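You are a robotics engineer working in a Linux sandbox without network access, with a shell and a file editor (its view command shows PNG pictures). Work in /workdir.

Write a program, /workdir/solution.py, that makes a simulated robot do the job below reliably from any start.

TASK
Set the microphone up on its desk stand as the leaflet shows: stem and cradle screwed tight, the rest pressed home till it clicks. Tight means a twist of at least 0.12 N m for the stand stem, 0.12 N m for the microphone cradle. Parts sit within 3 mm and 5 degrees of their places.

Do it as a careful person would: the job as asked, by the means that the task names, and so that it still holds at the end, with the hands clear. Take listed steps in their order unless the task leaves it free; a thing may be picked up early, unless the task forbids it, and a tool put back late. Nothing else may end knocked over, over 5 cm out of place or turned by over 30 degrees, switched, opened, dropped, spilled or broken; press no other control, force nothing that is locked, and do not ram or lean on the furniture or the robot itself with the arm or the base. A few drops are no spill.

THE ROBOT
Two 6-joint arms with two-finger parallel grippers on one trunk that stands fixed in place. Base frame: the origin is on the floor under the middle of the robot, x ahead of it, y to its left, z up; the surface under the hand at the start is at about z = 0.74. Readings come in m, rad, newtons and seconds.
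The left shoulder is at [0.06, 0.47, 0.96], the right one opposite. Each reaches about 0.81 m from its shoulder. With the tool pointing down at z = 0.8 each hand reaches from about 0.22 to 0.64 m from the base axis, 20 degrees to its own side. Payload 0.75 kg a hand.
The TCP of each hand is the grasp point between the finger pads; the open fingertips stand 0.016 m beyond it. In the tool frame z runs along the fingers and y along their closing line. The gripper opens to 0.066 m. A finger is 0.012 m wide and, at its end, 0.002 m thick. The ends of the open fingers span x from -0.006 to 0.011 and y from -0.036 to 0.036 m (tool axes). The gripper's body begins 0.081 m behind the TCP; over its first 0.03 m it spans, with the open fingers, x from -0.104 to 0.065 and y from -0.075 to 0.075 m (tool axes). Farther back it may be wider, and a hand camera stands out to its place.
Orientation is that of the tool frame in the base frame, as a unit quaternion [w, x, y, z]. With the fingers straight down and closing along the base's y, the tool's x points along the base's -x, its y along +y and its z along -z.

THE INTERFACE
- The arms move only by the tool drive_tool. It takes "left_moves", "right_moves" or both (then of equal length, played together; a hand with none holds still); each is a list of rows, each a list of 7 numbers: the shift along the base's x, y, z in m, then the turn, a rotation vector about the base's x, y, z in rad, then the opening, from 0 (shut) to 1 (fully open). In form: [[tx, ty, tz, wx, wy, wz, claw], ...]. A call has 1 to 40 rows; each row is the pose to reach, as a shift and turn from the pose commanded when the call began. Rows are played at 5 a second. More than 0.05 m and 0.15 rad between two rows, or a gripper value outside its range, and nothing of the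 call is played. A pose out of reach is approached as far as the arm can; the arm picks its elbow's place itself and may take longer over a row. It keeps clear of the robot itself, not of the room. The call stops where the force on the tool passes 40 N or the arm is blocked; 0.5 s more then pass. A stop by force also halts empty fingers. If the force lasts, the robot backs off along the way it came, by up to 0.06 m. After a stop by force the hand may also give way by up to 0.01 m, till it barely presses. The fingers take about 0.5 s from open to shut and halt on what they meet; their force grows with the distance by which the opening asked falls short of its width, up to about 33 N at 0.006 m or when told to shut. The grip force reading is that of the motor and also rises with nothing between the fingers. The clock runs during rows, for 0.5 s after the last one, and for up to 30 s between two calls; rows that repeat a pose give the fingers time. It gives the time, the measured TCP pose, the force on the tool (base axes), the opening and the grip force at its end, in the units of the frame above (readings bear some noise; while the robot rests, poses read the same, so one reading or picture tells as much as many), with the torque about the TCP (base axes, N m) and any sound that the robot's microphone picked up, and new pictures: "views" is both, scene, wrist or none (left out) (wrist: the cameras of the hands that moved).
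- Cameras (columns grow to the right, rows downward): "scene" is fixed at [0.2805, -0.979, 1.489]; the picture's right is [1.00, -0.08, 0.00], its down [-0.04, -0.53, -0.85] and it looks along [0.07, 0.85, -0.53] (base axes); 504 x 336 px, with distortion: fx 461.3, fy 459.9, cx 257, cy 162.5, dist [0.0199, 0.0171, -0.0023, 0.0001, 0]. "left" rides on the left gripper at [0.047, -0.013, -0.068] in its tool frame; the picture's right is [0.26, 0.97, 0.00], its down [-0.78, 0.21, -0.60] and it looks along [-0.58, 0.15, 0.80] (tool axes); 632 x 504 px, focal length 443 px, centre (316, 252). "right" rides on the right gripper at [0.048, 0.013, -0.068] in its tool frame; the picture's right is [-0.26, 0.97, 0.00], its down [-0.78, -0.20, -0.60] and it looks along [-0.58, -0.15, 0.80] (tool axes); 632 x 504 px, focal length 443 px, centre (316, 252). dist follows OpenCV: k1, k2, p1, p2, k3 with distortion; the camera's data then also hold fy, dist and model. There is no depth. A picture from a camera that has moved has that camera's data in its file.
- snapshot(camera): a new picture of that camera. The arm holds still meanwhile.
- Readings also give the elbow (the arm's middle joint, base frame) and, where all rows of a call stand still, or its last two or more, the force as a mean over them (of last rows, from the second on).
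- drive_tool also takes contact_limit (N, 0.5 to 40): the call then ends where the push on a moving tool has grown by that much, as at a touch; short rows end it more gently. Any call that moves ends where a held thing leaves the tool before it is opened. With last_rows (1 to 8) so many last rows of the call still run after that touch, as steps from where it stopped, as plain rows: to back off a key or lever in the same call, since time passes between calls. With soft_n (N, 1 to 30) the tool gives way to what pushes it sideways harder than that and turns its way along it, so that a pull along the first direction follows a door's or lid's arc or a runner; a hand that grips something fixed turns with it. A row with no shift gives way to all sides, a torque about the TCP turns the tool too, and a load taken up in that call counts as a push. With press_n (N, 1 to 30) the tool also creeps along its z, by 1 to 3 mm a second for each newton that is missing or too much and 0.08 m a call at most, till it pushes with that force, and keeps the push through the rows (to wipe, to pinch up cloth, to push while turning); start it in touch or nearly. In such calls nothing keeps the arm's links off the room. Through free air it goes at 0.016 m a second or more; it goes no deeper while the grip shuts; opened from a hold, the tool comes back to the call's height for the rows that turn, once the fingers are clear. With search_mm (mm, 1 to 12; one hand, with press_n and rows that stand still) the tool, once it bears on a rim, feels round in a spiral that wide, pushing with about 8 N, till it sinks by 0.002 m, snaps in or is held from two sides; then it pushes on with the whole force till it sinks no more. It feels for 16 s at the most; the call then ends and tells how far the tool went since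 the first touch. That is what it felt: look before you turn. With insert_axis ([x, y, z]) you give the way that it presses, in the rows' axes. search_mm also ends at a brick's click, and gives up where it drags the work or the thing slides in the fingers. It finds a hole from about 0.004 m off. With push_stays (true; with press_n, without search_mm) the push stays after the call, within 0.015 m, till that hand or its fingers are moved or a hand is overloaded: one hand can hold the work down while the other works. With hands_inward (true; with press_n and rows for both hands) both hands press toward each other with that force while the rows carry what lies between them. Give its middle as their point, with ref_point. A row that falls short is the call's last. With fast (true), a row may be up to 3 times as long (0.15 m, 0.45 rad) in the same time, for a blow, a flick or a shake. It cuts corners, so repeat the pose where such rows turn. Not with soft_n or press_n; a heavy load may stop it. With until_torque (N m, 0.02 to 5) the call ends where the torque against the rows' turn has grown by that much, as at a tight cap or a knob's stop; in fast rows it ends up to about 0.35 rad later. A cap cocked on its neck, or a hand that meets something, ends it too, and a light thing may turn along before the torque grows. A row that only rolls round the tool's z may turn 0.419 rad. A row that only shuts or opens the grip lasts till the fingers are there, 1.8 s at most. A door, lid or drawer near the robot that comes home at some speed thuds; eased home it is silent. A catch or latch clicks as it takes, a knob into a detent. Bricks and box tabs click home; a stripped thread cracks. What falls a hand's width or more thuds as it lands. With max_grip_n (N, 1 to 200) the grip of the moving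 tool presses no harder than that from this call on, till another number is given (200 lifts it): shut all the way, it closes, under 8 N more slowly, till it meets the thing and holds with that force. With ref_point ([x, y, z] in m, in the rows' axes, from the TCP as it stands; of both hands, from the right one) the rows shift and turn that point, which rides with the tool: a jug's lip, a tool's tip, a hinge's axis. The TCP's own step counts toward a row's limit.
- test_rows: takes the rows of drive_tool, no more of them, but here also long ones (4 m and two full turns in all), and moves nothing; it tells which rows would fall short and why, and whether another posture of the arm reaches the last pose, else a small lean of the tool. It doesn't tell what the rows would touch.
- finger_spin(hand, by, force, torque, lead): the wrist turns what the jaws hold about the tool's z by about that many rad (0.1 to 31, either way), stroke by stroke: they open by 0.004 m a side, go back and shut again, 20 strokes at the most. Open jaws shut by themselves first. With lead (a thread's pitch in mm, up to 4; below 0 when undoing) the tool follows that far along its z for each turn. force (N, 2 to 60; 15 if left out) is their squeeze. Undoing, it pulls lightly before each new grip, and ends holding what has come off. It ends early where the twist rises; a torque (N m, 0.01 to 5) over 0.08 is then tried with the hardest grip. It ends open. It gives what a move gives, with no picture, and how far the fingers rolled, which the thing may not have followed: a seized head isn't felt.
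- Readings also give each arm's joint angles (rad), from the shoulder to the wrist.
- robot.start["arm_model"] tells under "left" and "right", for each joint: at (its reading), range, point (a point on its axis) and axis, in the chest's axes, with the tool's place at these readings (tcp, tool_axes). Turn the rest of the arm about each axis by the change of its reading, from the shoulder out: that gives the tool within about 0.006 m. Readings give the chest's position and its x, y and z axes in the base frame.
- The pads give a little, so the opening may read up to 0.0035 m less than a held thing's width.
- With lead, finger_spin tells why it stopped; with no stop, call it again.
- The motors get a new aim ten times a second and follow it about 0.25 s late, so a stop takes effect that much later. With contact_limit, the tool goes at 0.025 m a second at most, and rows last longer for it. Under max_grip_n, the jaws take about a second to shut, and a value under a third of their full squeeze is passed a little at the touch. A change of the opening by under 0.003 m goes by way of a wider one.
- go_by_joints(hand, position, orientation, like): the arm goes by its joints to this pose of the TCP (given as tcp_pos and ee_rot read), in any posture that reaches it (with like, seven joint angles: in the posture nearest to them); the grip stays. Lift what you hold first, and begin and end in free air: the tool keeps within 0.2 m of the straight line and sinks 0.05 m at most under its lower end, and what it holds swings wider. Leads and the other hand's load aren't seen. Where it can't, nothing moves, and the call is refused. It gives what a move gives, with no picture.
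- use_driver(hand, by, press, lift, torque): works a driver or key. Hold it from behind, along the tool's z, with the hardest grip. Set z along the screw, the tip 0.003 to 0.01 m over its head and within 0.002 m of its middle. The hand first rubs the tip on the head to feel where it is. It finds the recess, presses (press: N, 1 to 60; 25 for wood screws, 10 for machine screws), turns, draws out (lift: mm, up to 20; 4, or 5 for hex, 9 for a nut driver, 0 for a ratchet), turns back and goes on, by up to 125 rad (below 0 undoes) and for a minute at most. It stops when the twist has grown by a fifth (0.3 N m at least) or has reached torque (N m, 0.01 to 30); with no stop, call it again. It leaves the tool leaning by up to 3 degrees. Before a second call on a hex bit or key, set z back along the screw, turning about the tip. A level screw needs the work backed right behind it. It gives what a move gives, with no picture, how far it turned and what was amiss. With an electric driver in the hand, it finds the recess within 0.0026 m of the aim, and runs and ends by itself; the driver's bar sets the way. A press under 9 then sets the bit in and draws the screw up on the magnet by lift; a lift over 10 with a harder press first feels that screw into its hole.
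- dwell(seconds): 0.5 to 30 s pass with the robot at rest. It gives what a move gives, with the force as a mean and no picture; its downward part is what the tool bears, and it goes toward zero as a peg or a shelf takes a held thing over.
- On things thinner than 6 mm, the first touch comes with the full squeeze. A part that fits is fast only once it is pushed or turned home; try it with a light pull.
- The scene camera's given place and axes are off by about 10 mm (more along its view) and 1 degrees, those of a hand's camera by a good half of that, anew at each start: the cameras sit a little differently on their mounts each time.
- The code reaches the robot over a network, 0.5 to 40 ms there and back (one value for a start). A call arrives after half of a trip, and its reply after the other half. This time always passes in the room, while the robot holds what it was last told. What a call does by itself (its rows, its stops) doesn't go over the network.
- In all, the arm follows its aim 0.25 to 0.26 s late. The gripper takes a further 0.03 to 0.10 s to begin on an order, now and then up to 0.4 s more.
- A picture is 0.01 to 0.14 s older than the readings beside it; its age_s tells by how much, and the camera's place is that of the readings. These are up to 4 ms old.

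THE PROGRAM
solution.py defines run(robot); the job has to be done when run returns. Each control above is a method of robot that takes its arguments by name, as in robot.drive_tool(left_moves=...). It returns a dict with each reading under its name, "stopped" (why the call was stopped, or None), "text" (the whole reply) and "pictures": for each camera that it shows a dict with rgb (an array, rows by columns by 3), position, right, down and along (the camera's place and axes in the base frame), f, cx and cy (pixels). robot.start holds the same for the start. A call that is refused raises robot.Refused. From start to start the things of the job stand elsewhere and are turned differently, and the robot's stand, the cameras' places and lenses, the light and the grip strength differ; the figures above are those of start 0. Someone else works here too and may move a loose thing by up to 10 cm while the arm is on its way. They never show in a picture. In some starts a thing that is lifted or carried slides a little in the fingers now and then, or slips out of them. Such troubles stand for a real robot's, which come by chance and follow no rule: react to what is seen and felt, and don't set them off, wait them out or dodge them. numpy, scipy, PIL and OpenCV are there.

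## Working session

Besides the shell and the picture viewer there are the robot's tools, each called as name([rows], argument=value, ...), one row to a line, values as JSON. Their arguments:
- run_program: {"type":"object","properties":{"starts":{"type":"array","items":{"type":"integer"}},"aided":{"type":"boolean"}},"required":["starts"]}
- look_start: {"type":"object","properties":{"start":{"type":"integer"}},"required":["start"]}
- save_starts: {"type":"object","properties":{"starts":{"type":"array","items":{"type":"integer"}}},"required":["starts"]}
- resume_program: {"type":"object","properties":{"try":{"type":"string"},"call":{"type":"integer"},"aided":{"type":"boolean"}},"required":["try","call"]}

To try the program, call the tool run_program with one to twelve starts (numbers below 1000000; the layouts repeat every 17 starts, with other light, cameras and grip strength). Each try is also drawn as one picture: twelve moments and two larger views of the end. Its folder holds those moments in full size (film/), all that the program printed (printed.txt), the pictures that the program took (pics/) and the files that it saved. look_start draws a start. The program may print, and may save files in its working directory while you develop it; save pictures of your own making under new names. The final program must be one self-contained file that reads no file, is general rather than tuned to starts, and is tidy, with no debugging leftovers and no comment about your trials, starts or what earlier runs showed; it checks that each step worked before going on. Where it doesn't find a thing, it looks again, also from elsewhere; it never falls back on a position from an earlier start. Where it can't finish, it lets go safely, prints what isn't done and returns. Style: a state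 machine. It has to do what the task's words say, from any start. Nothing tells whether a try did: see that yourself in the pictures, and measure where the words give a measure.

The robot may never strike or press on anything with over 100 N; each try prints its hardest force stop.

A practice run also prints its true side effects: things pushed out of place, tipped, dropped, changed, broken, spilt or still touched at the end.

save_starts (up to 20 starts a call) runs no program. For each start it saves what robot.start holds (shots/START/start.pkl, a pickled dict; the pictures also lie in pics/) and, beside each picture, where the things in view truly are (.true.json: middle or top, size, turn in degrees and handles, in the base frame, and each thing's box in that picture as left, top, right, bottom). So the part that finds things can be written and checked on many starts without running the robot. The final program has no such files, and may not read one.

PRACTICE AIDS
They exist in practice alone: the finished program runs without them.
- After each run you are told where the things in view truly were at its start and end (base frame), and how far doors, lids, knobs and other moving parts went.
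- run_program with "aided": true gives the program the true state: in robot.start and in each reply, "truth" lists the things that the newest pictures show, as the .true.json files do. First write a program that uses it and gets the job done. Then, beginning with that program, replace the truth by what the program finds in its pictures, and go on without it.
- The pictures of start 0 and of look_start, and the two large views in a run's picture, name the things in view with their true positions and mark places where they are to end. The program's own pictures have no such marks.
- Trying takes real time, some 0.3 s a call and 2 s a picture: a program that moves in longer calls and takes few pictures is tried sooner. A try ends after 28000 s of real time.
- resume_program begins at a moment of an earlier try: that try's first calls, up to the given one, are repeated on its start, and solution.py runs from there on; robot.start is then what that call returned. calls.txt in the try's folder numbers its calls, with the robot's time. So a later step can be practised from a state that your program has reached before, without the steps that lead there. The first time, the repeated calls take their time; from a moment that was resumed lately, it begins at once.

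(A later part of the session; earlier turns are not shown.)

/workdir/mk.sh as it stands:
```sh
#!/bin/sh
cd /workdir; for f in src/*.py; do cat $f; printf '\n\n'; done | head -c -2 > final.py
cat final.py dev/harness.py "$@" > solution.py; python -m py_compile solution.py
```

View /workdir/runs/057_start89/film.png

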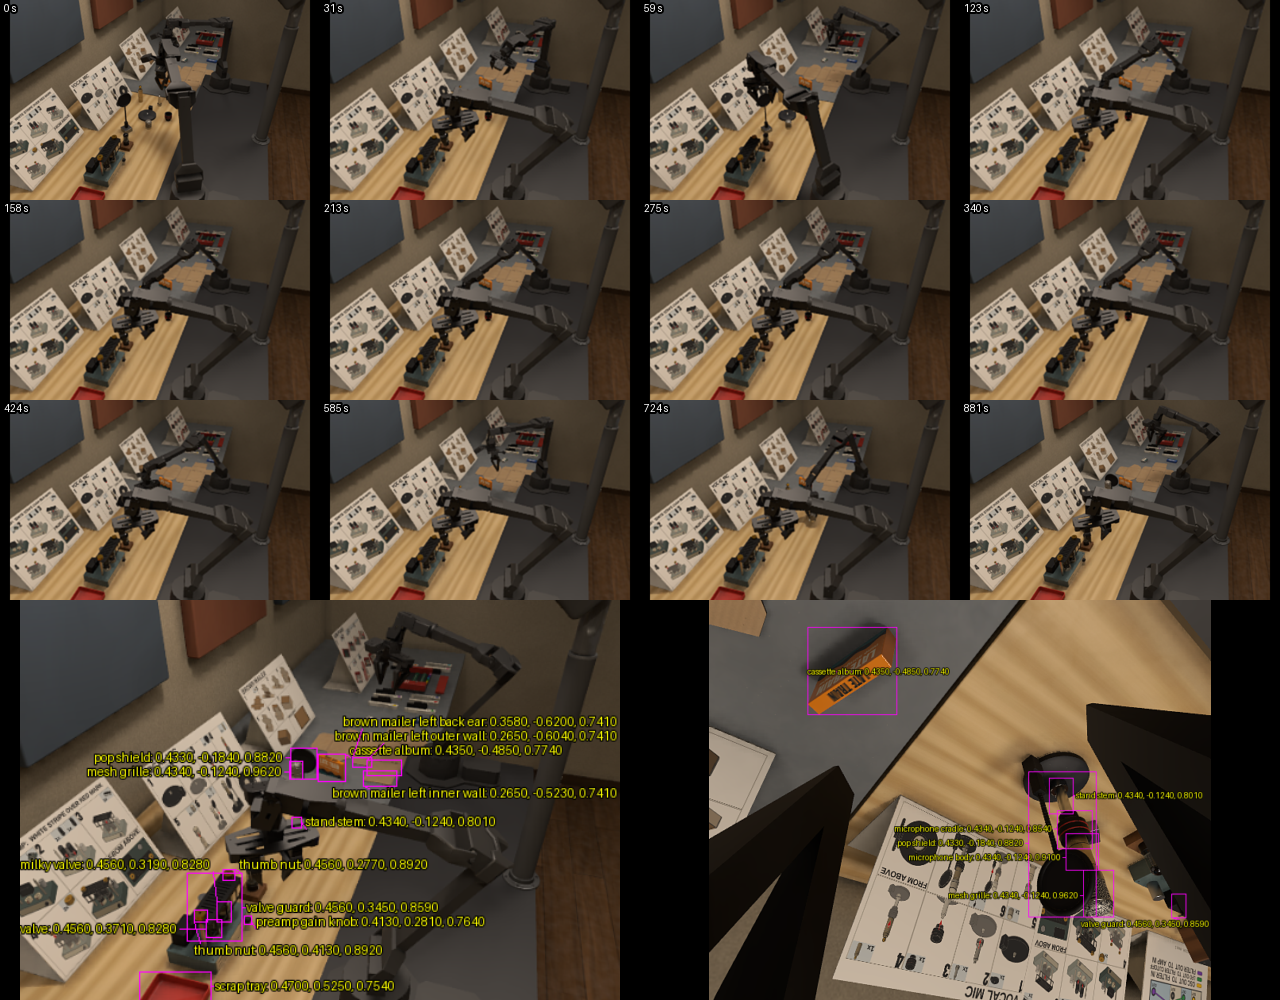

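```bash
cd /workdir && for s in 82 87; do grep -n -B6 -A14 "TROUBLE" runs/057_start$s/log.txt | cut -c1-150; echo; done
```

```text
76-  shows cradle 2 0.45 [ 0.369 -0.006  0.74 ] 0.0
77-  shows grille 2 0.57 [0.597 0.081 0.74 ] 0.0
78-  shows shield 2 0.42 [0.432 0.208 0.74 ] 0.0
79-  CHECK stem [-0.1  0.1 -0.3] lean 0.2
80-== 169 t307 pick cradle left
81-  v37 c172 l cradle None
82:  TROUBLE the cradle is not where it was
83-== 172 t314 recover cradle left
84-== 176 t321 find cradle left
85-  shows cradle 3 0.39 [ 0.353 -0.077  0.74 ] 0.0
86-  shows cradle 3 0.3 [ 0.359 -0.069  0.74 ] 13.0
87-  shows cradle 3 0.26 [ 0.362 -0.057  0.747] 33.0
88-  shows cradle 3 0.28 [ 0.362 -0.06   0.744] 28.0
89-  shows cradle 3 0.28 [ 0.354 -0.059  0.744] 27.0
90-  shows cradle 3 0.26 [ 0.353 -0.079  0.796] 174.0
91-  shows cradle 3 0.51 [ 0.353 -0.077  0.74 ] 0.0
92-  shows cradle 3 0.23 [ 0.345 -0.052  0.75 ] 44.0
93-  shows cradle 3 0.21 [ 0.346 -0.053  0.75 ] 42.0
94-== 190 t362 pick cradle left
95-  v44 c195 l cradle q0.51/222 d[-0.4 -0.3  0.1][0.  0.1 0. ]
96-  shows cradle 1 0.51 [ 0.353 -0.077  0.74 ] 0.0

85-  shows grille 2 0.5 [ 0.363 -0.08   0.74 ] 0.0
86-  shows cradle 2 0.4 [0.309 0.059 0.74 ] 0.0
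87-  shows shield 2 0.43 [0.44  0.204 0.74 ] 0.0
88-  CHECK stem [-0.1  0.2 -0.4] lean 0.1
89-== 187 t333 pick cradle left
90-  v37 c190 l cradle None
91:  TROUBLE the cradle is not where it was
92-== 190 t339 recover cradle left
93-== 194 t345 find cradle left
94-  shows cradle 3 0.43 [0.337 0.147 0.74 ] 0.0
95-  shows cradle 3 0.27 [0.327 0.13  0.743] 27.0
96-  shows cradle 3 0.24 [0.325 0.13  0.744] 29.0
97-  shows cradle 3 0.24 [0.326 0.125 0.743] 36.0
98-  shows cradle 3 0.24 [0.33  0.129 0.743] 27.0
99-  shows cradle 3 0.53 [0.337 0.147 0.74 ] 0.0
100-  shows cradle 3 0.2 [0.361 0.135 0.761] 90.0
101-  shows cradle 3 0.2 [0.337 0.147 0.786] 178.0
102-== 207 t379 pick cradle left
103-  v44 c210 l cradle q0.50/210 d[-0.2 -0.3  0.4][0.  0.1 0. ]
104-  shows cradle 1 0.5 [0.336 0.147 0.74 ] 0.0
105-  v45 c213 l cradle q0.44/202 d[0.1 0.4 0.1][0. 0. 0.]
```

```bash
cd /workdir && cat src/00_head.py src/10_geom.py src/20_arm.py src/30_shapes.py
```

```text
"""Sets the microphone up on its desk stand: stem, cradle, body, grille and pop shield, in that order.

The hand cameras find the parts by their outlines. The same pictures correct the arms' readings, and
every grasp and every joint is preceded by a close look. A state machine (class Job) runs the steps,
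checks each one and goes back a step when a check fails.
"""
import copy
import functools
from dataclasses import dataclass, replace

import cv2
import numpy as np
from scipy import ndimage

TABLE = 0.74
MM = 0.001
X, Y, Z = np.eye(3)
# ---------------------------------------------------------------- geometry

def rot(vector):
    return cv2.Rodrigues(np.array(vector, float))[0]


def unrot(matrix):
    return cv2.Rodrigues(np.ascontiguousarray(matrix))[0].ravel()


def from_quaternion(q):
    w, v = q[0], np.array(q[1:], float)
    size = np.linalg.norm(v)
    return rot(v / max(size, 1e-12) * 2 * np.arctan2(size, w))


def spin(axis, angle):
    """Rotations about one coordinate axis, for any array of angles."""
    angle = np.asarray(angle, float)
    i, j = (axis + 1) % 3, (axis + 2) % 3
    R = np.zeros(angle.shape + (3, 3))
    R[..., axis, axis] = 1
    R[..., i, i] = R[..., j, j] = np.cos(angle)
    R[..., j, i] = np.sin(angle)
    R[..., i, j] = -R[..., j, i]
    return R


def pose(p=(0, 0, 0), R=np.eye(3)):
    p = np.asarray(p, float)
    T = np.zeros(np.broadcast_shapes(p.shape[:-1], R.shape[:-2]) + (4, 4))
    T[..., :3, :3], T[..., :3, 3], T[..., 3, 3] = R, p, 1
    return T


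def inverse(T):
    back = np.swapaxes(T[..., :3, :3], -1, -2)
    return pose(-(back @ T[..., :3, 3:])[..., 0], back)


def shifted(T, shift):
    return pose(T[..., :3, 3] + shift, T[..., :3, :3])


def twist(x):
    return pose(x[:3], rot(x[3:]))


def untwist(T):
    return np.r_[T[:3, 3], unrot(T[:3, :3])]


def adjoint(T):
    A = np.zeros((6, 6))
    A[:3, :3] = A[3:, 3:] = T[:3, :3]
    A[:3, 3:] = np.cross(T[:3, 3], T[:3, :3].T).T
    return A


def apply(T, points):
    return points @ np.swapaxes(T[..., :3, :3], -1, -2) + T[..., None, :3, 3]


def unit(v):
    return v / (np.linalg.norm(v, axis=-1, keepdims=True) + 1e-12)


def wrap(angle, period=2 * np.pi):
    return (angle + period / 2) % period - period / 2


def yaw_of(T):
    return np.arctan2(T[1, 0], T[0, 0])


def lean_of(T):
    return np.arccos(np.clip(T[..., 2, 2], -1, 1))


def pointing(heading, tilt, roll=0.0):
    """The tool's axes when it points down, leans by tilt toward heading and is rolled about its z."""
    return spin(2, heading) @ spin(1, -np.asarray(tilt)) @ np.diag([-1.0, 1.0, -1.0]) @ spin(2, roll)


def grid(*axes):
    return np.stack(np.meshgrid(*axes, indexing="ij"), -1).reshape(-1, len(axes))


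class Solids:
    """A set of boxes and cylinders (round about their own z)."""

    def __init__(self, frames=(), halves=(), rounds=()):
        self.frames = np.array(frames, float).reshape(-1, 4, 4)
        self.halves = np.array(halves, float).reshape(-1, 3)
        self.rounds = np.array(rounds, bool)
        self.back = inverse(self.frames)

    @staticmethod
    def join(sets):
        return Solids(*map(np.concatenate, zip(*((s.frames, s.halves, s.rounds) for s in sets))))

    def __add__(self, other):
        return Solids.join([self, other])

    def placed(self, T):
        return Solids(T @ self.frames, self.halves, self.rounds)

    def spans(self):
        """The lowest and the highest z of each solid."""
        half = (np.abs(self.frames[:, 2, :3]) * self.halves).sum(1)
        return self.frames[:, 2, 3] - half, self.frames[:, 2, 3] + half

    def distance(self, points):
        if not len(self.frames):
            return np.ones(len(points))
        p = np.abs(apply(self.back.astype(np.float32), points.astype(np.float32)))
        p[self.rounds, :, 0] = np.hypot(p[self.rounds, :, 0], p[self.rounds, :, 1])
        p[self.rounds, :, 1] = 0
        p -= self.halves[:, None].astype(np.float32)
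        return (np.linalg.norm(np.maximum(p, 0), axis=2) + np.minimum(p.max(2), 0)).min(0)

    def hides(self, eye, points):
        """Whether the line of sight to each point passes through a solid."""
        start = apply(self.back, eye[None])
        ray = apply(self.back, points) - start + 1e-12
        half = self.halves[:, None] - 0.35 * MM
        ends = (-half - start) / ray, (half - start) / ray
        enter, leave = np.minimum(*ends).max(2), np.maximum(*ends).min(2)
        a, b = (ray[..., :2] ** 2).sum(2), (ray[..., :2] * start[..., :2]).sum(2)
        root = np.sqrt(np.maximum(b * b - a * ((start[..., :2] ** 2).sum(2) - half[..., 0] ** 2), 0))
        enter = np.where(self.rounds[:, None], np.maximum(enter, (-b - root) / a), enter)
        leave = np.where(self.rounds[:, None], np.minimum(leave, (-b + root) / a), leave)
        return ((enter < leave) & (enter < 1) & (leave > 0)).any(0)
# ---------------------------------------------------------------- the arm and its gripper

SHOULDER = {"left": np.array([0.06, 0.47, 0.96]), "right": np.array([0.06, -0.47, 0.96])}
JOINT_SIGN = {"left": np.array([-1, 1, 1, -1, 1, -1]), "right": np.ones(6)}
JOINT_AXIS = (2, 1, 1, 2, 1, 2)
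LINKS = np.array([[0, 0, 0], [0.05955, 0, 0.3], [0, 0, 0.2], [0, 0, 0.1], [0, 0, 0.1047], [0, 0, 0.095]])
JOINT_LOW = np.array([-2.9, -1.7, 0.36, -2.0, -1.7, -2.93])
JOINT_HIGH = np.array([2.9, 1.21, 2.9, 2.0, 2.1, 2.93])
FULL_OPENING = 0.066
PAD, FINGERTIP = np.array([[2.5, 0, 6], [4, 0, 14]]) * MM


def chain(side, q):
    """The tool's pose and the joints' points and axes, for any array of joint angles."""
    R, p = np.eye(3), np.broadcast_to(SHOULDER[side], q.shape[:-1] + (3,))
    points, axes = [], []
    for j, axis in enumerate(JOINT_AXIS):
        R = R @ spin(axis, q[..., j])
        points.append(p)
        axes.append(R[..., axis])
        p = p + R @ LINKS[j]
    return pose(p, R), np.stack(points, -2), np.stack(axes, -2)


def jacobian(side, q):
    T, points, axes = chain(side, q)
    return np.hstack([np.cross(axes, T[:3, 3] - points), axes]).T


def solve_joints(side, T, near=np.zeros(6)):
    """Joint angles for tool poses (nan out of reach), with the wrist flipped as it is nearer to near."""
    wrist = T[..., :3, 3] - LINKS[4:, 2].sum() * T[..., :3, 2] - SHOULDER[side]
    upper, fore = np.linalg.norm(LINKS[1]), LINKS[2:4, 2].sum()
    kink = np.arctan2(LINKS[1, 0], LINKS[1, 2])
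    cosine = ((wrist ** 2).sum(-1) - upper ** 2 - fore ** 2) / (2 * upper * fore)
    bend = np.where(np.abs(cosine) <= 1, np.arccos(np.clip(cosine, -1, 1)), np.nan)
    q1 = np.arctan2(wrist[..., 1], wrist[..., 0])
    q2 = (np.arctan2(np.hypot(wrist[..., 0], wrist[..., 1]), wrist[..., 2]) - kink
          - np.arctan2(fore * np.sin(bend), upper + fore * np.cos(bend)))
    q3 = bend + kink
    M = np.swapaxes(spin(2, q1) @ spin(1, q2 + q3), -1, -2) @ T[..., :3, :3]
    q4, q5, q6 = np.arctan2(M[..., 1, 2], M[..., 0, 2]), lean_of(M), np.arctan2(M[..., 2, 1], -M[..., 2, 0])
    one = np.stack([q1, q2, q3, q4, q5, q6], -1)
    other = np.stack([q1, q2, q3, wrap(q4 + np.pi), -q5, wrap(q6 + np.pi)], -1)
    first = np.abs(one - near)[..., 3:5].sum(-1) <= np.abs(other - near)[..., 3:5].sum(-1)
    return np.where(first[..., None], one, other)


def within_range(q):
    return ((q > JOINT_LOW) & (q < JOINT_HIGH)).all(-1)


def pad_height(hold):
    """How high on a thing the pads are, for a tool pose in its axes."""
    return apply(hold, PAD[None])[0, 2]


def finger_corners(width, sign, root=-0.04):
    """One finger as a wedge in the tool's axes: four corners at its tip, four at z = root."""
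    tip = np.array([[-1.1, -0.3, 15], [8.8, -0.3, 15], [8.8, 1.5, 15], [-1.1, 1.5, 15]]) * MM
    wide = np.array([[-20.7, 5.1, -40], [19.8, 5.1, -40], [19.8, 25.3, -40], [-20.7, 25.3, -40]]) * MM
    corners = np.vstack([tip, tip + (wide - tip) * (0.015 - root) / 0.055])
    return (corners + Y * width / 2) * [1, sign, 1]


def fingers_hide(width, eye, points):
    """Whether a finger lies between the eye and each point (tool axes)."""
    hidden = np.zeros(len(points), bool)
    for sign in (-1, 1):
        corners = finger_corners(width, sign, -0.062)
        a, b, c = corners[[[0, 4, 0, 1, 2, 3], [1, 5, 1, 2, 3, 0], [2, 6, 4, 5, 6, 7]]]
        normal = unit(np.cross(b - a, c - a))
        normal *= np.sign(((a - corners.mean(0)) * normal).sum(1))[:, None]
        slope = (points - eye) @ normal.T + 1e-12
        t = (((a - eye) * normal).sum(1) + 0.6 * MM) / slope
        enter, leave = np.where(slope < 0, t, -9).max(1), np.where(slope > 0, t, 9).min(1)
        hidden |= (enter < leave) & (enter < 1) & (leave > 0)
    return hidden
# ---------------------------------------------------------------- the parts (sizes in mm, z up from the foot)

STEP, DARK_LINE, RED_LINE, MESH = range(4)
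DISC_TOP = 0.013


def along_line(a, b, spacing):
    count = max(2, int(np.linalg.norm(b - a) / spacing))
    return a + (np.arange(count)[:, None] + 0.5) / count * (b - a), np.tile(unit(b - a), (count, 1))


class Shape:
    """A part's solids, and the edges that it shows in a picture. A plain outline has to fit so much better."""

    def __init__(self, spacing=2.5, silhouette=False, plain=1.0):
        self.spacing, self.silhouette, self.plain = spacing * MM, silhouette, plain
        self.solids = Solids()
        self.edges, self.sides, self.tubes, self.cap = [], [], [], None

    @property
    def height(self):
        return self.solids.spans()[1].max()

    def middle(self, T):
        return T[..., :3, 3] + self.height / 2 * T[..., :3, 2]

    def width(self, z):
        low, high = self.solids.spans()
        return 2 * self.solids.halves[(low <= z) & (z <= high), 1].max(initial=0)

    def stance(self, pitch):
        """The pose in which it rests at z = 0 when tipped by a pitch, with its middle over the origin."""
        T = pose(R=spin(1, pitch)) @ pose(-self.height / 2 * Z)
        return shifted(T, -self.solids.placed(T).spans()[0].min() * Z)

    def ring(self, r, z, kind=STEP):
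        angle = np.linspace(0, 2 * np.pi, max(12, int(2 * np.pi * r * MM / self.spacing)), endpoint=False)
        axes = spin(2, angle)
        self.edges.append(((axes[..., 0] * r + Z * z) * MM, axes[..., 1], kind))
        return self

    def line(self, a, b):
        self.edges.append((*along_line(np.array(a) * MM, np.array(b) * MM, self.spacing), STEP))
        return self

    def cylinder(self, r, low, high, rims=(True, True), kind=STEP):
        self.solids += Solids([pose(Z * (low + high) / 2 * MM)], np.array([r, r, (high - low) / 2]) * MM, [True])
        self.sides.append((r * MM, low * MM, high * MM, kind))
        for z, shown in zip((low, high), rims):
            if shown:
                self.ring(r, z, kind)
        return self

    def box(self, low, high):
        low, high = np.array(low), np.array(high)
        self.solids += Solids([pose((low + high) / 2 * MM)], (high - low) / 2 * MM, [False])
        for corner in grid(*zip(low, high)):
            for axis in np.flatnonzero(corner == low):
                self.line(corner, corner + np.eye(3)[axis] * (high - low))
        return self

    def block(self, depth, width, low, high, r):
        """An upright block whose edges are rounded."""
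        middle, halves = Z * (low + high) / 2 * MM, np.array([depth, width, high - low]) / 2 * MM
        self.solids += Solids([pose(middle)], halves - 0.3 * r * MM, [False])
        for signs in grid(*[[-1, 1]] * 3):
            for axis in np.eye(3)[signs < 0]:
                ends = middle + np.array([signs, signs + 2 * axis]) * (halves - r * MM)
                self.tubes.append((*along_line(*ends, self.spacing), r * MM, np.diag(signs * (1 - axis))))
        return self

    def dome(self, r, low, high):
        """A cap of mesh."""
        self.cap = np.array([r, r, high - low]) * MM, Z * low * MM
        for angle in (0.45, 0.8, 1.2):
            half = np.array([r * np.cos(angle)] * 2 + [(high - low) * np.sin(angle) / 2]) * MM
            self.solids += Solids([pose(Z * (low * MM + half[2]))], half, [True])
        return self

    def disc(self, r, tube, z):
        """An upright disc that faces along x, with a round rim."""
        axes = spin(0, np.linspace(0, 2 * np.pi, 60, endpoint=False))
        self.tubes.append(((axes[..., 1] * (r - tube) + Z * z) * MM, axes[..., 2], tube * MM, axes[:, None, :, 1]))
        self.solids += Solids([pose(Z * z * MM, spin(1, np.pi / 2))], np.array([r - 1, r - 1, tube / 2]) * MM, [True])
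        return self

    def outline(self, eye):
        """Points on the edges that the eye can see, with their directions and kinds."""
        edges = list(self.edges)
        for r, low, high, kind in self.sides:
            for sign in (-1, 1):
                angle = np.arctan2(eye[1], eye[0]) + sign * np.arccos(min(1, r / np.hypot(*eye[:2])))
                foot = r * np.array([np.cos(angle), np.sin(angle), 0])
                edges.append((*along_line(foot + Z * low, foot + Z * high, self.spacing), kind))
        if self.cap:
            size, middle = self.cap
            far = np.linalg.norm((eye - middle) / size)
            toward = (eye - middle) / size / far
            across = unit(np.cross(Z, toward))
            over = np.cross(toward, across)
            angle = np.linspace(0.15, np.pi - 0.15, 20)[:, None]
            rim = toward / far + np.sqrt(max(0, 1 - far ** -2)) * (across * np.cos(angle) + over * np.sin(angle))
            edges.append((rim * size + middle, unit((over * np.cos(angle) - across * np.sin(angle)) * size), MESH))
        for core, tangents, r, outward in self.tubes:
            across = unit(np.cross(tangents, core - eye))
            for side in (across, -across):
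                outer = ((outward * side[:, None]).sum(2) >= 0).all(1)
                edges.append(((core + r * side)[outer], tangents[outer], STEP))
        points, tangents, kinds = zip(*edges)
        points, tangents, kinds = np.vstack(points), np.vstack(tangents), np.repeat(kinds, [len(p) for p in points])
        seen = ~self.solids.hides(eye, 2 * points - eye if self.silhouette else points)
        return points[seen], tangents[seen], kinds[seen]


def base_shape():
    shape = Shape(3.5).cylinder(55, 3, 13).box((49.5, -10.8, 3), (70.8, 10.8, 35.6))
    shape.cylinder(5.05, 20.8, 29, (True, False)).cylinder(4, 29, 31, (False, True))
    hole = [(56.5, -5.6, 35.6), (63.8, -5.6, 35.6), (63.8, 5.6, 35.6), (56.5, 5.6, 35.6)]
    for i in range(4):
        shape.line(hole[i - 1], hole[i])
    return shape


SHAPES = {
    "disc": Shape(3.5, silhouette=True).cylinder(55, 3, 13),
    "base": base_shape(),
    "stem": (Shape(2).cylinder(14.1, 0, 15.6).cylinder(8.95, 15.6, 69.4).cylinder(4.85, 69.4, 78, (False, False))
             .cylinder(4, 78, 81, (False, True)).ring(4.5, 0)),
    "cradle": (Shape().cylinder(14.5, 0, 18, (True, False)).cylinder(22, 18, 46).ring(14.85, 46)
               .ring(4.7, 0).ring(22.35, 27.15, RED_LINE).ring(22.35, 38.15, RED_LINE)),
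    "body": (Shape().cylinder(15, 0, 84.7).cylinder(12, 84.7, 94.6, (False, True))
             .cylinder(3, 94.6, 106.5, (False, False)).cylinder(8, 106.5, 117.5, (True, False))
             .ring(5.9, 118.8).ring(15.1, 39.7, DARK_LINE).ring(15.1, 73.7, DARK_LINE)),
    "grille": (Shape(2).cylinder(18.45, 0, 12.1, (True, False)).ring(18.45, 12.1, MESH).ring(12, 0)
               .cylinder(18, 12.1, 41.7, (False, False), MESH).dome(18, 41.7, 53)),
    "holder": Shape().box((-23.9, -23.9, 0), (23.9, 23.9, 23.9)),
    "rod": Shape().cylinder(8.7, 24, 64, (False, False)).cylinder(3.5, 64, 167, (False, False)),
    "shield": (Shape(plain=1.5).block(6, 10, 8, 26, 0.5).block(15.95, 15.95, 24, 64, 2)
               .cylinder(3.5, 64, 167, (False, False)).disc(41.9, 3.9, 209.2)),
}
FALLEN_PITCHES = {"stem": (1.668,), "cradle": (np.pi / 2, 1.12, np.pi), "body": (np.pi / 2,),
                  "grille": (np.pi / 2, np.pi), "shield": (1.593,)}
```

```bash
cd /workdir && cat src/40_picture.py src/60_room.py
```

```text
# ---------------------------------------------------------------- one picture

GAMMA = 2.2


def camera_pose(shot):
    u, _, v = np.linalg.svd(np.column_stack([shot["right"], shot["down"], shot["along"]]))
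    return pose(shot["position"], u @ v)


def blur(image, sigma):
    return cv2.GaussianBlur(image, (0, 0), sigma)


def round_kernel(radius):
    return cv2.getStructuringElement(cv2.MORPH_ELLIPSE, (2 * radius + 1,) * 2)


def direction_bin(normals):
    return np.round(np.arctan2(normals[:, 1], normals[:, 0]) * 8 / np.pi).astype(int) % 8


class View:
    """A hand camera's picture, the readings that go with it and what was measured in it."""

    def __init__(self, side, shot, q, width):
        self.side, self.q, self.width = side, q, width
        self.rgb = np.asarray(shot["rgb"])
        self.size = np.array(self.rgb.shape[1::-1])
        self.focal, self.centre = shot["f"], np.array([shot["cx"], shot["cy"]]) - 0.5
        self.on_tool = inverse(chain(side, q)[0]) @ camera_pose(shot)
        self.sightings, self.block, self.maps = {}, None, {}
        self.open_pixels = np.ones(self.rgb.shape[:2], bool)

    def project(self, points):
        return self.focal * points[..., :2] / np.maximum(points[..., 2:], 0.003) + self.centre

    def lookup(self, image, pixels, layer=None):
        """The image's values at the pixels, and which of them are in the picture and off the fingers."""
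        whole = np.clip(pixels + 0.5, 0, self.size - 1).astype(np.int32)
        column, row = whole[..., 0], whole[..., 1]
        shown = ((whole > 0) & (whole < self.size - 1)).all(-1) & self.open_pixels[row, column]
        return image[row, column] if layer is None else image[layer, row, column], shown

    def mask_fingers(self, camera_on_tool):
        mask = np.zeros(self.rgb.shape[:2], np.uint8)
        for sign in (-1, 1):
            corners = apply(inverse(camera_on_tool), finger_corners(self.width, sign, -0.055))
            cv2.fillConvexPoly(mask, cv2.convexHull(self.project(corners).astype(np.int32)), 1)
        self.open_pixels = cv2.dilate(mask, round_kernel(5)) == 0

    def wood(self):
        """Which pixels have the colour of the table's top."""
        if "wood" not in self.maps:
            red, green, blue = cv2.split(np.log(blur(self.rgb.astype(np.float32), 1.2) + 4))
            warmth, tint, light = red - blue, green - (red + blue) / 2, (red + green + blue) / 3
            likely = (warmth > 0.35) & (warmth < 0.95) & (np.abs(tint - 0.1) < 0.08) & (light > 4.2)
            usual = [np.median(x[likely]) if likely.any() else 9 for x in (warmth, tint, light)]
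            self.maps["wood"] = ((np.abs(warmth - usual[0]) < 0.22) & (np.abs(tint - usual[1]) < 0.05)
                                 & (light > usual[2] - 0.75))
        return self.maps["wood"]

    def edge_maps(self, reach):
        """For eight directions, how much more edge lies within reach of a pixel than is usual round it."""
        if reach not in self.maps:
            image = blur(self.rgb.astype(np.float32), 1.0)
            gx, gy = cv2.Sobel(image, -1, 1, 0) / 4, cv2.Sobel(image, -1, 0, 1) / 4
            a, b = blur((gx * gx - gy * gy).mean(2), 1.0), blur((2 * gx * gy).mean(2), 1.0)
            size = np.hypot(a, b) + 1e-6
            contrast = np.maximum(np.sqrt(size) - 2, 0) / (image.mean(2) + 30)
            strength = contrast / (contrast + 0.08)
            maps = []
            for angle in np.arange(8, dtype=np.float32) * np.pi / 4:
                edge = strength * np.maximum(0, (a * np.cos(angle) + b * np.sin(angle)) / size) ** 3
                edge = blur(cv2.dilate(edge, round_kernel(reach - 1)), reach / 2)
                maps.append((100 * (edge - 0.7 * cv2.blur(edge, (41, 41)))).astype(np.int8))
            self.maps[reach] = np.array(maps)
        return self.maps[reach]

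    def smooth(self, grain=0):
        """The picture in linear light, without noise and without light specks up to a radius in pixels."""
        if ("smooth", grain) not in self.maps:
            image = blur(self.rgb.astype(np.float32) ** GAMMA, 0.7)
            self.maps["smooth", grain] = cv2.morphologyEx(image, cv2.MORPH_OPEN, round_kernel(grain))
        return self.maps["smooth", grain]

    def find_edges(self, pixels, normals, kinds, reach, distance):
        """How far along its normal each expected edge lies, in pixels, and how clear it is (0 to 1).

        A step is located in linear light, where blur does not shift it.
        """
        steps = np.arange(-reach - 2, reach + 3)
        across = pixels[:, None] + steps[:, None] * normals[:, None]
        sideways = normals[:, None, ::-1] * [-1.5, 1.5]

        def sample(image):
            return sum(cv2.remap(image, (across + k * sideways).astype(np.float32), None, cv2.INTER_LINEAR,
                                 borderMode=cv2.BORDER_REPLICATE) for k in (-1, 0, 1)) / 3

        def slope(profile):
            return np.linalg.norm(profile[:, 3:-1] - profile[:, 1:-3], axis=2) / 1.73

        linear, mesh = sample(self.smooth()), kinds == MESH
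        if mesh.any():
            linear[mesh] = sample(self.smooth(min(10, round(2 * MM * self.focal / distance))))[mesh]
        profile, kinds = linear ** (1 / GAMMA), np.where(mesh, STEP, kinds)[:, None]
        light = profile.mean(2)
        signal = np.choose(kinds, [slope(profile), np.minimum(light[:, 4:], light[:, :-4]) - light[:, 2:-2],
                                   cv2.GaussianBlur(profile[..., 0] - profile[..., 1], (7, 1), 1.5)[:, 2:-2] / 2])
        contrast = (signal > 2.5) * signal / (light[:, 2:-2] + 30)
        signal = np.where(kinds == STEP, slope(linear), signal)
        before, here, after = signal[:, :-2], signal[:, 1:-1], signal[:, 2:]
        clear = ((here >= before) & (here > after)) * (contrast / (contrast + 0.08))[:, 1:-1]
        steps = steps[3:-3]
        best = np.arange(len(pixels)), (clear * np.exp(-(steps / reach) ** 2)).argmax(1)
        curve = np.minimum(before[best] - 2 * here[best] + after[best], -1e-6)
        return steps[best[1]] + np.clip((before[best] - after[best]) / (2 * curve), -0.5, 0.5), clear[best]

    def edge_pixels(self, T, points, tangents):
        """Where a shape's edge points show when it stands at T before the camera, and their normals."""
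        near = apply(T, points)
        pixels = self.project(near)
        along = self.project(apply(T, points + tangents * MM)) - pixels
        usable = (near[:, 2] > 0.025) & (np.linalg.norm(along, axis=1) * near[:, 2] / self.focal > 0.25 * MM)
        return pixels, unit(along)[:, ::-1] * [-1, 1], usable

    def finger_outline(self, camera_on_tool):
        """The fingers' outline as points and directions in the tool's axes."""
        edges = []
        for sign in (-1, 1):
            corners = finger_corners(self.width, sign, -0.034)
            pixels = self.project(apply(inverse(camera_on_tool), corners)).astype(np.float32)
            hull = cv2.convexHull(pixels, returnPoints=False).ravel()
            edges += [along_line(corners[a], corners[b], 1.2 * MM)
                      for a, b in zip(hull, np.roll(hull, 1)) if min(a, b) < 4]
        points, tangents = (np.vstack(x) for x in zip(*edges))
        return points, tangents, np.full(len(points), STEP)

    def measure(self, T, points, tangents, kinds, reach, loose, home=np.zeros(6)):
        """Fits edge points of a shape that is expected at T before the camera.

        Returns a Sighting, or None if too little is in the picture. The pose may be about as far as
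        loose from T @ twist(home).
        """
        pixels, normals, usable = self.edge_pixels(T, points, tangents)
        usable &= ((pixels > 4) & (pixels < self.size - 5)).all(1)
        if usable.sum() < 12:
            return None
        points, pixels, normals = points[usable], pixels[usable], normals[usable]
        near = apply(T, points)
        offset, clear = self.find_edges(pixels, normals, kinds[usable], reach, near[:, 2].mean())
        slope = np.c_[normals, -(normals * near[:, :2]).sum(1) / near[:, 2]] * self.focal / near[:, 2:]
        slope = slope @ T[:3, :3]
        J = np.c_[slope, np.cross(points, slope)]
        change = np.zeros(6)
        for scale in np.array([0.6, 0.4, 0.3, 0.25, 0.25]) * max(reach, 4):
            weight = clear / (1 + ((offset - J @ change) / scale) ** 2) ** 2
            H, b = J.T @ (J * weight[:, None]) * 0.5, J.T @ (weight * offset) * 0.5
            change = np.linalg.solve(H + np.diag(loose ** -2.0), b + home / loose ** 2)
        damping = np.linalg.inv(np.eye(6) + H * SHAPE_ERROR ** 2)
        return Sighting(T, damping @ H, damping @ b, change, weight.mean(), len(points))


SHAPE_ERROR = np.array([0.15 * MM] * 3 + [0.003] * 3)
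BY_CHANCE = 0.1


@dataclass
class Sighting:
    """What one picture says about a pose before the camera: the cost d'Hd - 2b'd of T @ twist(d)."""
    T: np.ndarray
    H: np.ndarray
    b: np.ndarray
    best: np.ndarray
    quality: float
    count: int
    misfit: float = 0.0

    @property
    def pose(self):
        return self.T @ twist(self.best)

    @property
    def support(self):
        """How many more of the edge points were found than by chance."""
        return self.count * (self.quality - BY_CHANCE)

    def surprise(self, expected, loose):
        """The squared number of standard deviations from a pose that is known to within loose."""
        off = self.best - untwist(inverse(self.T) @ expected)
        return off @ self.H @ np.linalg.solve(np.eye(6) + loose[:, None] ** 2 * self.H, off)
# ---------------------------------------------------------------- keeping clear of things

FINGER_BALLS = np.array([[1, 1, 12.5, 2.5], [7, 1, 12.5, 2.5], [-1, 3.5, 5, 4], [7, 3.5, 5, 4],
                         [-3, 6, -6, 6], [8, 6, -6, 6], [-6, 10.5, -22, 9], [8, 10.5, -22, 9],
                         [-9, 15, -40, 13], [9, 15, -40, 13], [-10, 14, -62, 14], [10, 14, -62, 14]]) * MM
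BODY_BALLS = np.array([[x, y, -96, 16] for x in (-14, 14) for y in (-62, -38, -13, 13, 38, 62)]
                      + [[-83, 0, -105, 32], [-45, 0, -115, 26], [52, 0, -77, 22], [38, 0, -102, 20],
                         [0, 0, -128, 36], [0, 0, -165, 34], [0, 0, -200, 34]]) * MM
LOAD_BALLS = {
    "stem": [[0, 0, 12, 15], [0, 0, 35, 10], [0, 0, 55, 10], [0, 0, 73, 9]],
    "cradle": [[0, 0, 12, 15], [0, 0, 31, 25]],
    "body": [[0, 0, z, 16] for z in (14, 36, 58, 80, 104)],
    "grille": [[0, 0, 17, 20], [0, 0, 34, 19]],
    "shield": ([[0, 0, 14, 7], [0, 0, 33, 11], [0, 0, 54, 11]] + [[0, 0, z, 6] for z in range(75, 170, 15)]
               + [[0, 34 * np.cos(a), 209 + 34 * np.sin(a), 9] for a in np.arange(14) * np.pi / 7]),
}
ROBOT_BODY = Solids([pose((-0.12, 0, 0.6)), pose((-0.2, 0, 1.2))] + [pose(p) for p in SHOULDER.values()],
                    [(0.3, 0.7, 0.235), (0.2, 0.25, 0.5), (0.08, 0.08, 0.12), (0.08, 0.08, 0.12)],
                    [False, False, True, True])
CLUTTER_CORNER, CLUTTER_STEP, CLUTTER_CELLS = np.array([0.1, -0.7, TABLE + 0.005]), 0.01, (80, 141, 34)


def travel_length(change):
    return np.linalg.norm(change * [0.6, 0.6, 0.45, 0.2, 0.2, 0.1], axis=-1)


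def passable_part(a, b, passable):
    """The postures on the straight way from a to b up to the first that is not passable, and whether b is reached."""
    Q = np.linspace(a, b, 2 + int(travel_length(b - a) / 0.012))[1:]
    good = passable(Q)
    return Q[:np.argmin(np.r_[good, False])], good.all()


def connect(ends, targets, passable):
    """Grows a tree of ways from each end toward the targets. Returns the first way on which they meet, or None."""
    trees = [[[end]] for end in ends]

    def grow(tree, target):
        way = tree[np.argmin(travel_length(np.array([way[-1] for way in tree]) - target))]
        Q, reached = passable_part(way[-1], target, passable)
        Q = Q if reached else Q[:len(Q) * 3 // 4]
        tree += [way + [q] for q in Q[::-8]]
        return way + list(Q[-1:]), reached

    for i, target in enumerate([ends[0], *targets]):
        one, _ = grow(trees[i % 2], target)
        other, met = grow(trees[1 - i % 2], one[-1])
        if met:
            return (one + other[-2::-1])[::-1 if i % 2 else 1]
    return None


def shorten(path, passable):
    """Cuts the corners of a way."""
    points = [q for a, b in zip(path, path[1:]) for q in np.linspace(a, b, 2 + int(travel_length(b - a) / 0.05))[1:]]
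    short = [path[0]]
    while points:
        far = next((i for i in range(len(points) - 1, 0, -1) if passable_part(short[-1], points[i], passable)[1]), 0)
        short.append(points[far])
        points = points[far + 1:]
    return short


class Room:
    """Distances from an arm to the table, the job's things, the other arm and whatever else stands about."""

    def __init__(self, world):
        self.world, self.hands, self.clutter, self.free = world, {}, None, False
        self.random = np.random.default_rng(1)

    def map_clutter(self, views):
        """Counts as taken each cell up to 0.18 m over the table that no view saw wholly against bare wood.

        The space round the job's own things is left out.
        """
        world = self.world
        cells = CLUTTER_CORNER + CLUTTER_STEP * grid(*map(np.arange, CLUTTER_CELLS[:2] + (18,)))
        mapped = [name for name in world.things
                  if self.clutter is not None and not self.is_cluttered(name, world.where(name))]
        self.free |= (world.solids(mapped).distance(cells) < 0.03) | (cells[:, 0] < 0.22)
        for view in views:
            near = apply(inverse(world.camera(view)), cells)
            bare = cv2.morphologyEx(np.uint8(view.wood()), cv2.MORPH_OPEN, round_kernel(4))
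            bare = cv2.distanceTransform(cv2.morphologyEx(bare, cv2.MORPH_CLOSE, round_kernel(2)), cv2.DIST_L2, 3)
            radius, shown = view.lookup(bare, view.project(near))
            self.free |= (radius * near[:, 2] / view.focal > 0.7 * CLUTTER_STEP) & shown & (near[:, 2] > 0.05)
        height = (np.cumsum(self.free.reshape(CLUTTER_CELLS[:2] + (18,)), 2) == 0).sum(2)
        height = ndimage.grey_closing(ndimage.grey_opening(height, 2), 4)
        taken = np.arange(CLUTTER_CELLS[2]) < height[..., None]
        self.clutter = (ndimage.distance_transform_edt(~taken) - ndimage.distance_transform_edt(taken)) * CLUTTER_STEP

    def to_clutter(self, points):
        """The distance from points to the space that is not known to be free."""
        if self.clutter is None:
            return points[..., 2] - (TABLE + 0.26)
        index = (points.reshape(-1, 3) - CLUTTER_CORNER).T / CLUTTER_STEP
        distance = ndimage.map_coordinates(self.clutter, index, order=1, mode="nearest")
        return (distance + np.maximum(index[2] - CLUTTER_CELLS[2], 0) * CLUTTER_STEP).reshape(points.shape[:-1])

    def is_cluttered(self, name, T):
        """Whether a thing at T would be where the table was not seen bare."""
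        return self.clutter is not None and self.to_clutter(np.r_[SHAPES[name].middle(T)[:2], TABLE]) < 0

    def arm_solids(self, side, q, width):
        """An arm from its elbow on, as boxes and a cylinder."""
        T, points, _ = chain(side, q + self.world.zeros(side))
        along = unit(points[4] - points[2])
        forearm = pose((points[2] + points[4]) / 2, rot(unit(np.cross(Z, along)) * np.arccos(along[2])))
        blocks = np.array([[2, -2, 13, 14, 17], [0, -50, 22, 28, 31], [-20, -105, 96, 78, 30],
                           [50, -80, 25, 25, 25], [0, -175, 38, 38, 60]]) * MM
        blocks[:2, 3] += width / 2
        solids = Solids([*(T @ pose(blocks[:, :1] * X + blocks[:, 1:2] * Z)), forearm],
                        [*blocks[:, 2:], (0.04, 0.04, 0.18)], [False] * 5 + [True])
        return solids.placed(self.world.stand(side))

    def other_hand(self, side):
        return next(hand for hand in self.hands.values() if hand.side != side)

    def other_arm(self, side):
        """The other arm as it stands, with what it holds."""
        hand = self.other_hand(side)
        solids = self.arm_solids(hand.side, hand.q, hand.width)
        return solids + SHAPES[hand.load[0]].solids.placed(hand.tool @ hand.load[1]) if hand.load else solids

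    def unsure(self):
        """The space in which the missing things may stand."""
        lost = self.world.lost.values()
        heights = [max(offset[2, 3] + SHAPES[name].height for name, offset in group.items()) for _, group in lost]
        return Solids([pose(place) for place, _ in lost], [(0.14, 0.14, h) for h in heights], [True] * len(lost))

    def clearance(self, side, Q, width, load=None, touching=(), extra=Solids()):
        """The least distance to any obstacle in each posture.

        load is a held thing's name and its pose in the tool's axes. The fingers' ends and the load may
        come near the things named in touching, and near the table if "table" is among them.
        """
        world = self.world
        good = within_range(Q)
        out = np.full(len(Q), -1.0)
        if not good.any():
            return out
        T, points, _ = chain(side, Q[good] + world.zeros(side))
        finger = FINGER_BALLS + [0, width / 2, 0, 0]
        balls = np.vstack([finger, finger * [1, -1, 1, 1], BODY_BALLS])
        is_load = np.zeros(len(balls), bool)
        if load:
            held = np.array(LOAD_BALLS[load[0]]) * MM
            balls = np.vstack([balls, np.c_[apply(load[1], held[:, :3]), held[:, 3]]])
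            is_load = np.arange(len(balls)) >= len(is_load)
        forearm = points[:, 4:5] + np.linspace(0.15, 1, 6)[:, None] * (points[:, 2:3] - points[:, 4:5])
        centres = apply(world.stand(side), np.concatenate([apply(T, balls[:, :3]), forearm], 1))
        radii, is_load = np.r_[balls[:, 3], [0.036] * 6], np.r_[is_load, [False] * 6]
        may_touch = is_load | np.r_[balls[:, 2] > -0.05, [False] * 6]
        distance = centres[..., 2] - TABLE
        if "table" in touching:
            distance[:, may_touch] = np.where(is_load, 1, radii + 0.005 + 2 * (distance - radii))[:, may_touch]
        away = [*touching, load and load[0]]
        touched = [name for name in world.things if name not in touching or name == away[-1]]
        for solids, which in ((world.solids(away) + ROBOT_BODY + extra, slice(None)),
                              (world.solids(touched), ~may_touch)):
            some = centres[:, which]
            to_solids = solids.distance(some.reshape(-1, 3)).reshape(some.shape[:2])
            distance[:, which] = np.minimum(distance[:, which], to_solids)
        out[good] = (np.minimum(distance, self.to_clutter(centres) + 0.01 * may_touch) - radii).min(1)
        return out

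    def detours(self, side, ends, count):
        """Random postures about the way between two, most of them higher and nearer to the shoulder."""
        world, random = self.world, self.random
        along = np.clip(random.uniform(-0.3, 1.3, (count, 1)), 0, 1)
        Q = ends[0] + along * (ends[1] - ends[0])
        first, last = world.tool(side, ends)
        turn = unrot(last[:3, :3] @ first[:3, :3].T)
        T = pose(first[:3, 3] + along * (last - first)[:3, 3], np.array([rot(a * turn) for a in along]) @ first[:3, :3])
        T[::2] = world.tool(side, Q[::2])
        reach = random.uniform(0.02, 0.3, (count, 1))
        shift = reach * unit(random.normal(size=(count, 3)) * 0.7 + Z * 0.8
                             + 0.4 * unit(SHOULDER[side] - T[:, :3, 3]) - 0.4 * T[:, :3, 2])
        yaw, pitch = random.normal(size=(2, count)) * reach[:, 0] * 2
        Q = world.joints(side, pose(T[:, :3, 3] + shift, spin(2, yaw) @ T[:, :3, :3] @ spin(1, pitch / 2)), Q)
        return Q[within_range(Q)]

    def route(self, side, start, goal, width, load=None):
        """Postures between which straight moves of the joints are clear, or None. A load is tipped little."""
        world = self.world
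        ends = np.array([np.clip(start, JOINT_LOW + 1e-3, JOINT_HIGH - 1e-3), goal])
        tools = world.tool(side, ends)
        extra = self.other_arm(side) + self.unsure()
        at_ends = self.clearance(side, ends, width, load, (), extra)

        def passable(Q):
            T = world.tool(side, Q)
            gone = np.linalg.norm(T[:, None, :3, 3] - tools[:, :3, 3], axis=2)
            needed = np.minimum(margin, (at_ends - 0.002 + 8 * margin * gone).min(1))
            good = self.clearance(side, Q, width, load, (), extra) >= needed
            return good & (lean_of(T @ load[1]) < lean_of(tools @ load[1]).max() + tip) if load else good

        for margin, tip in ((0.018, 0.35), (0.018, 0.8), (0.01, 1.6)):
            Q = self.detours(side, ends, 600)
            if path := connect(ends, Q[passable(Q)][:200], passable):
                return shorten(shorten(path, passable)[::-1], passable)[::-1]
        return None
```

```bash
cd /workdir && ./mk.sh && cp final.py solution.py && python -m py_compile solution.py && (python -m pyflakes solution.py 2>&1 | head); grep -n -E "open\(|pickle|truth|import " solution.py; wc -l solution.py; md5sum solution.py
```

```text
python3.13: No module named pyflakes
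7:import copy
8:import functools
9:from dataclasses import dataclass, replace
11:import cv2
12:import numpy as np
13:from scipy import ndimage
2372 solution.py
4593daddb3eb84c0db1942f6d92f7043  solution.py
```

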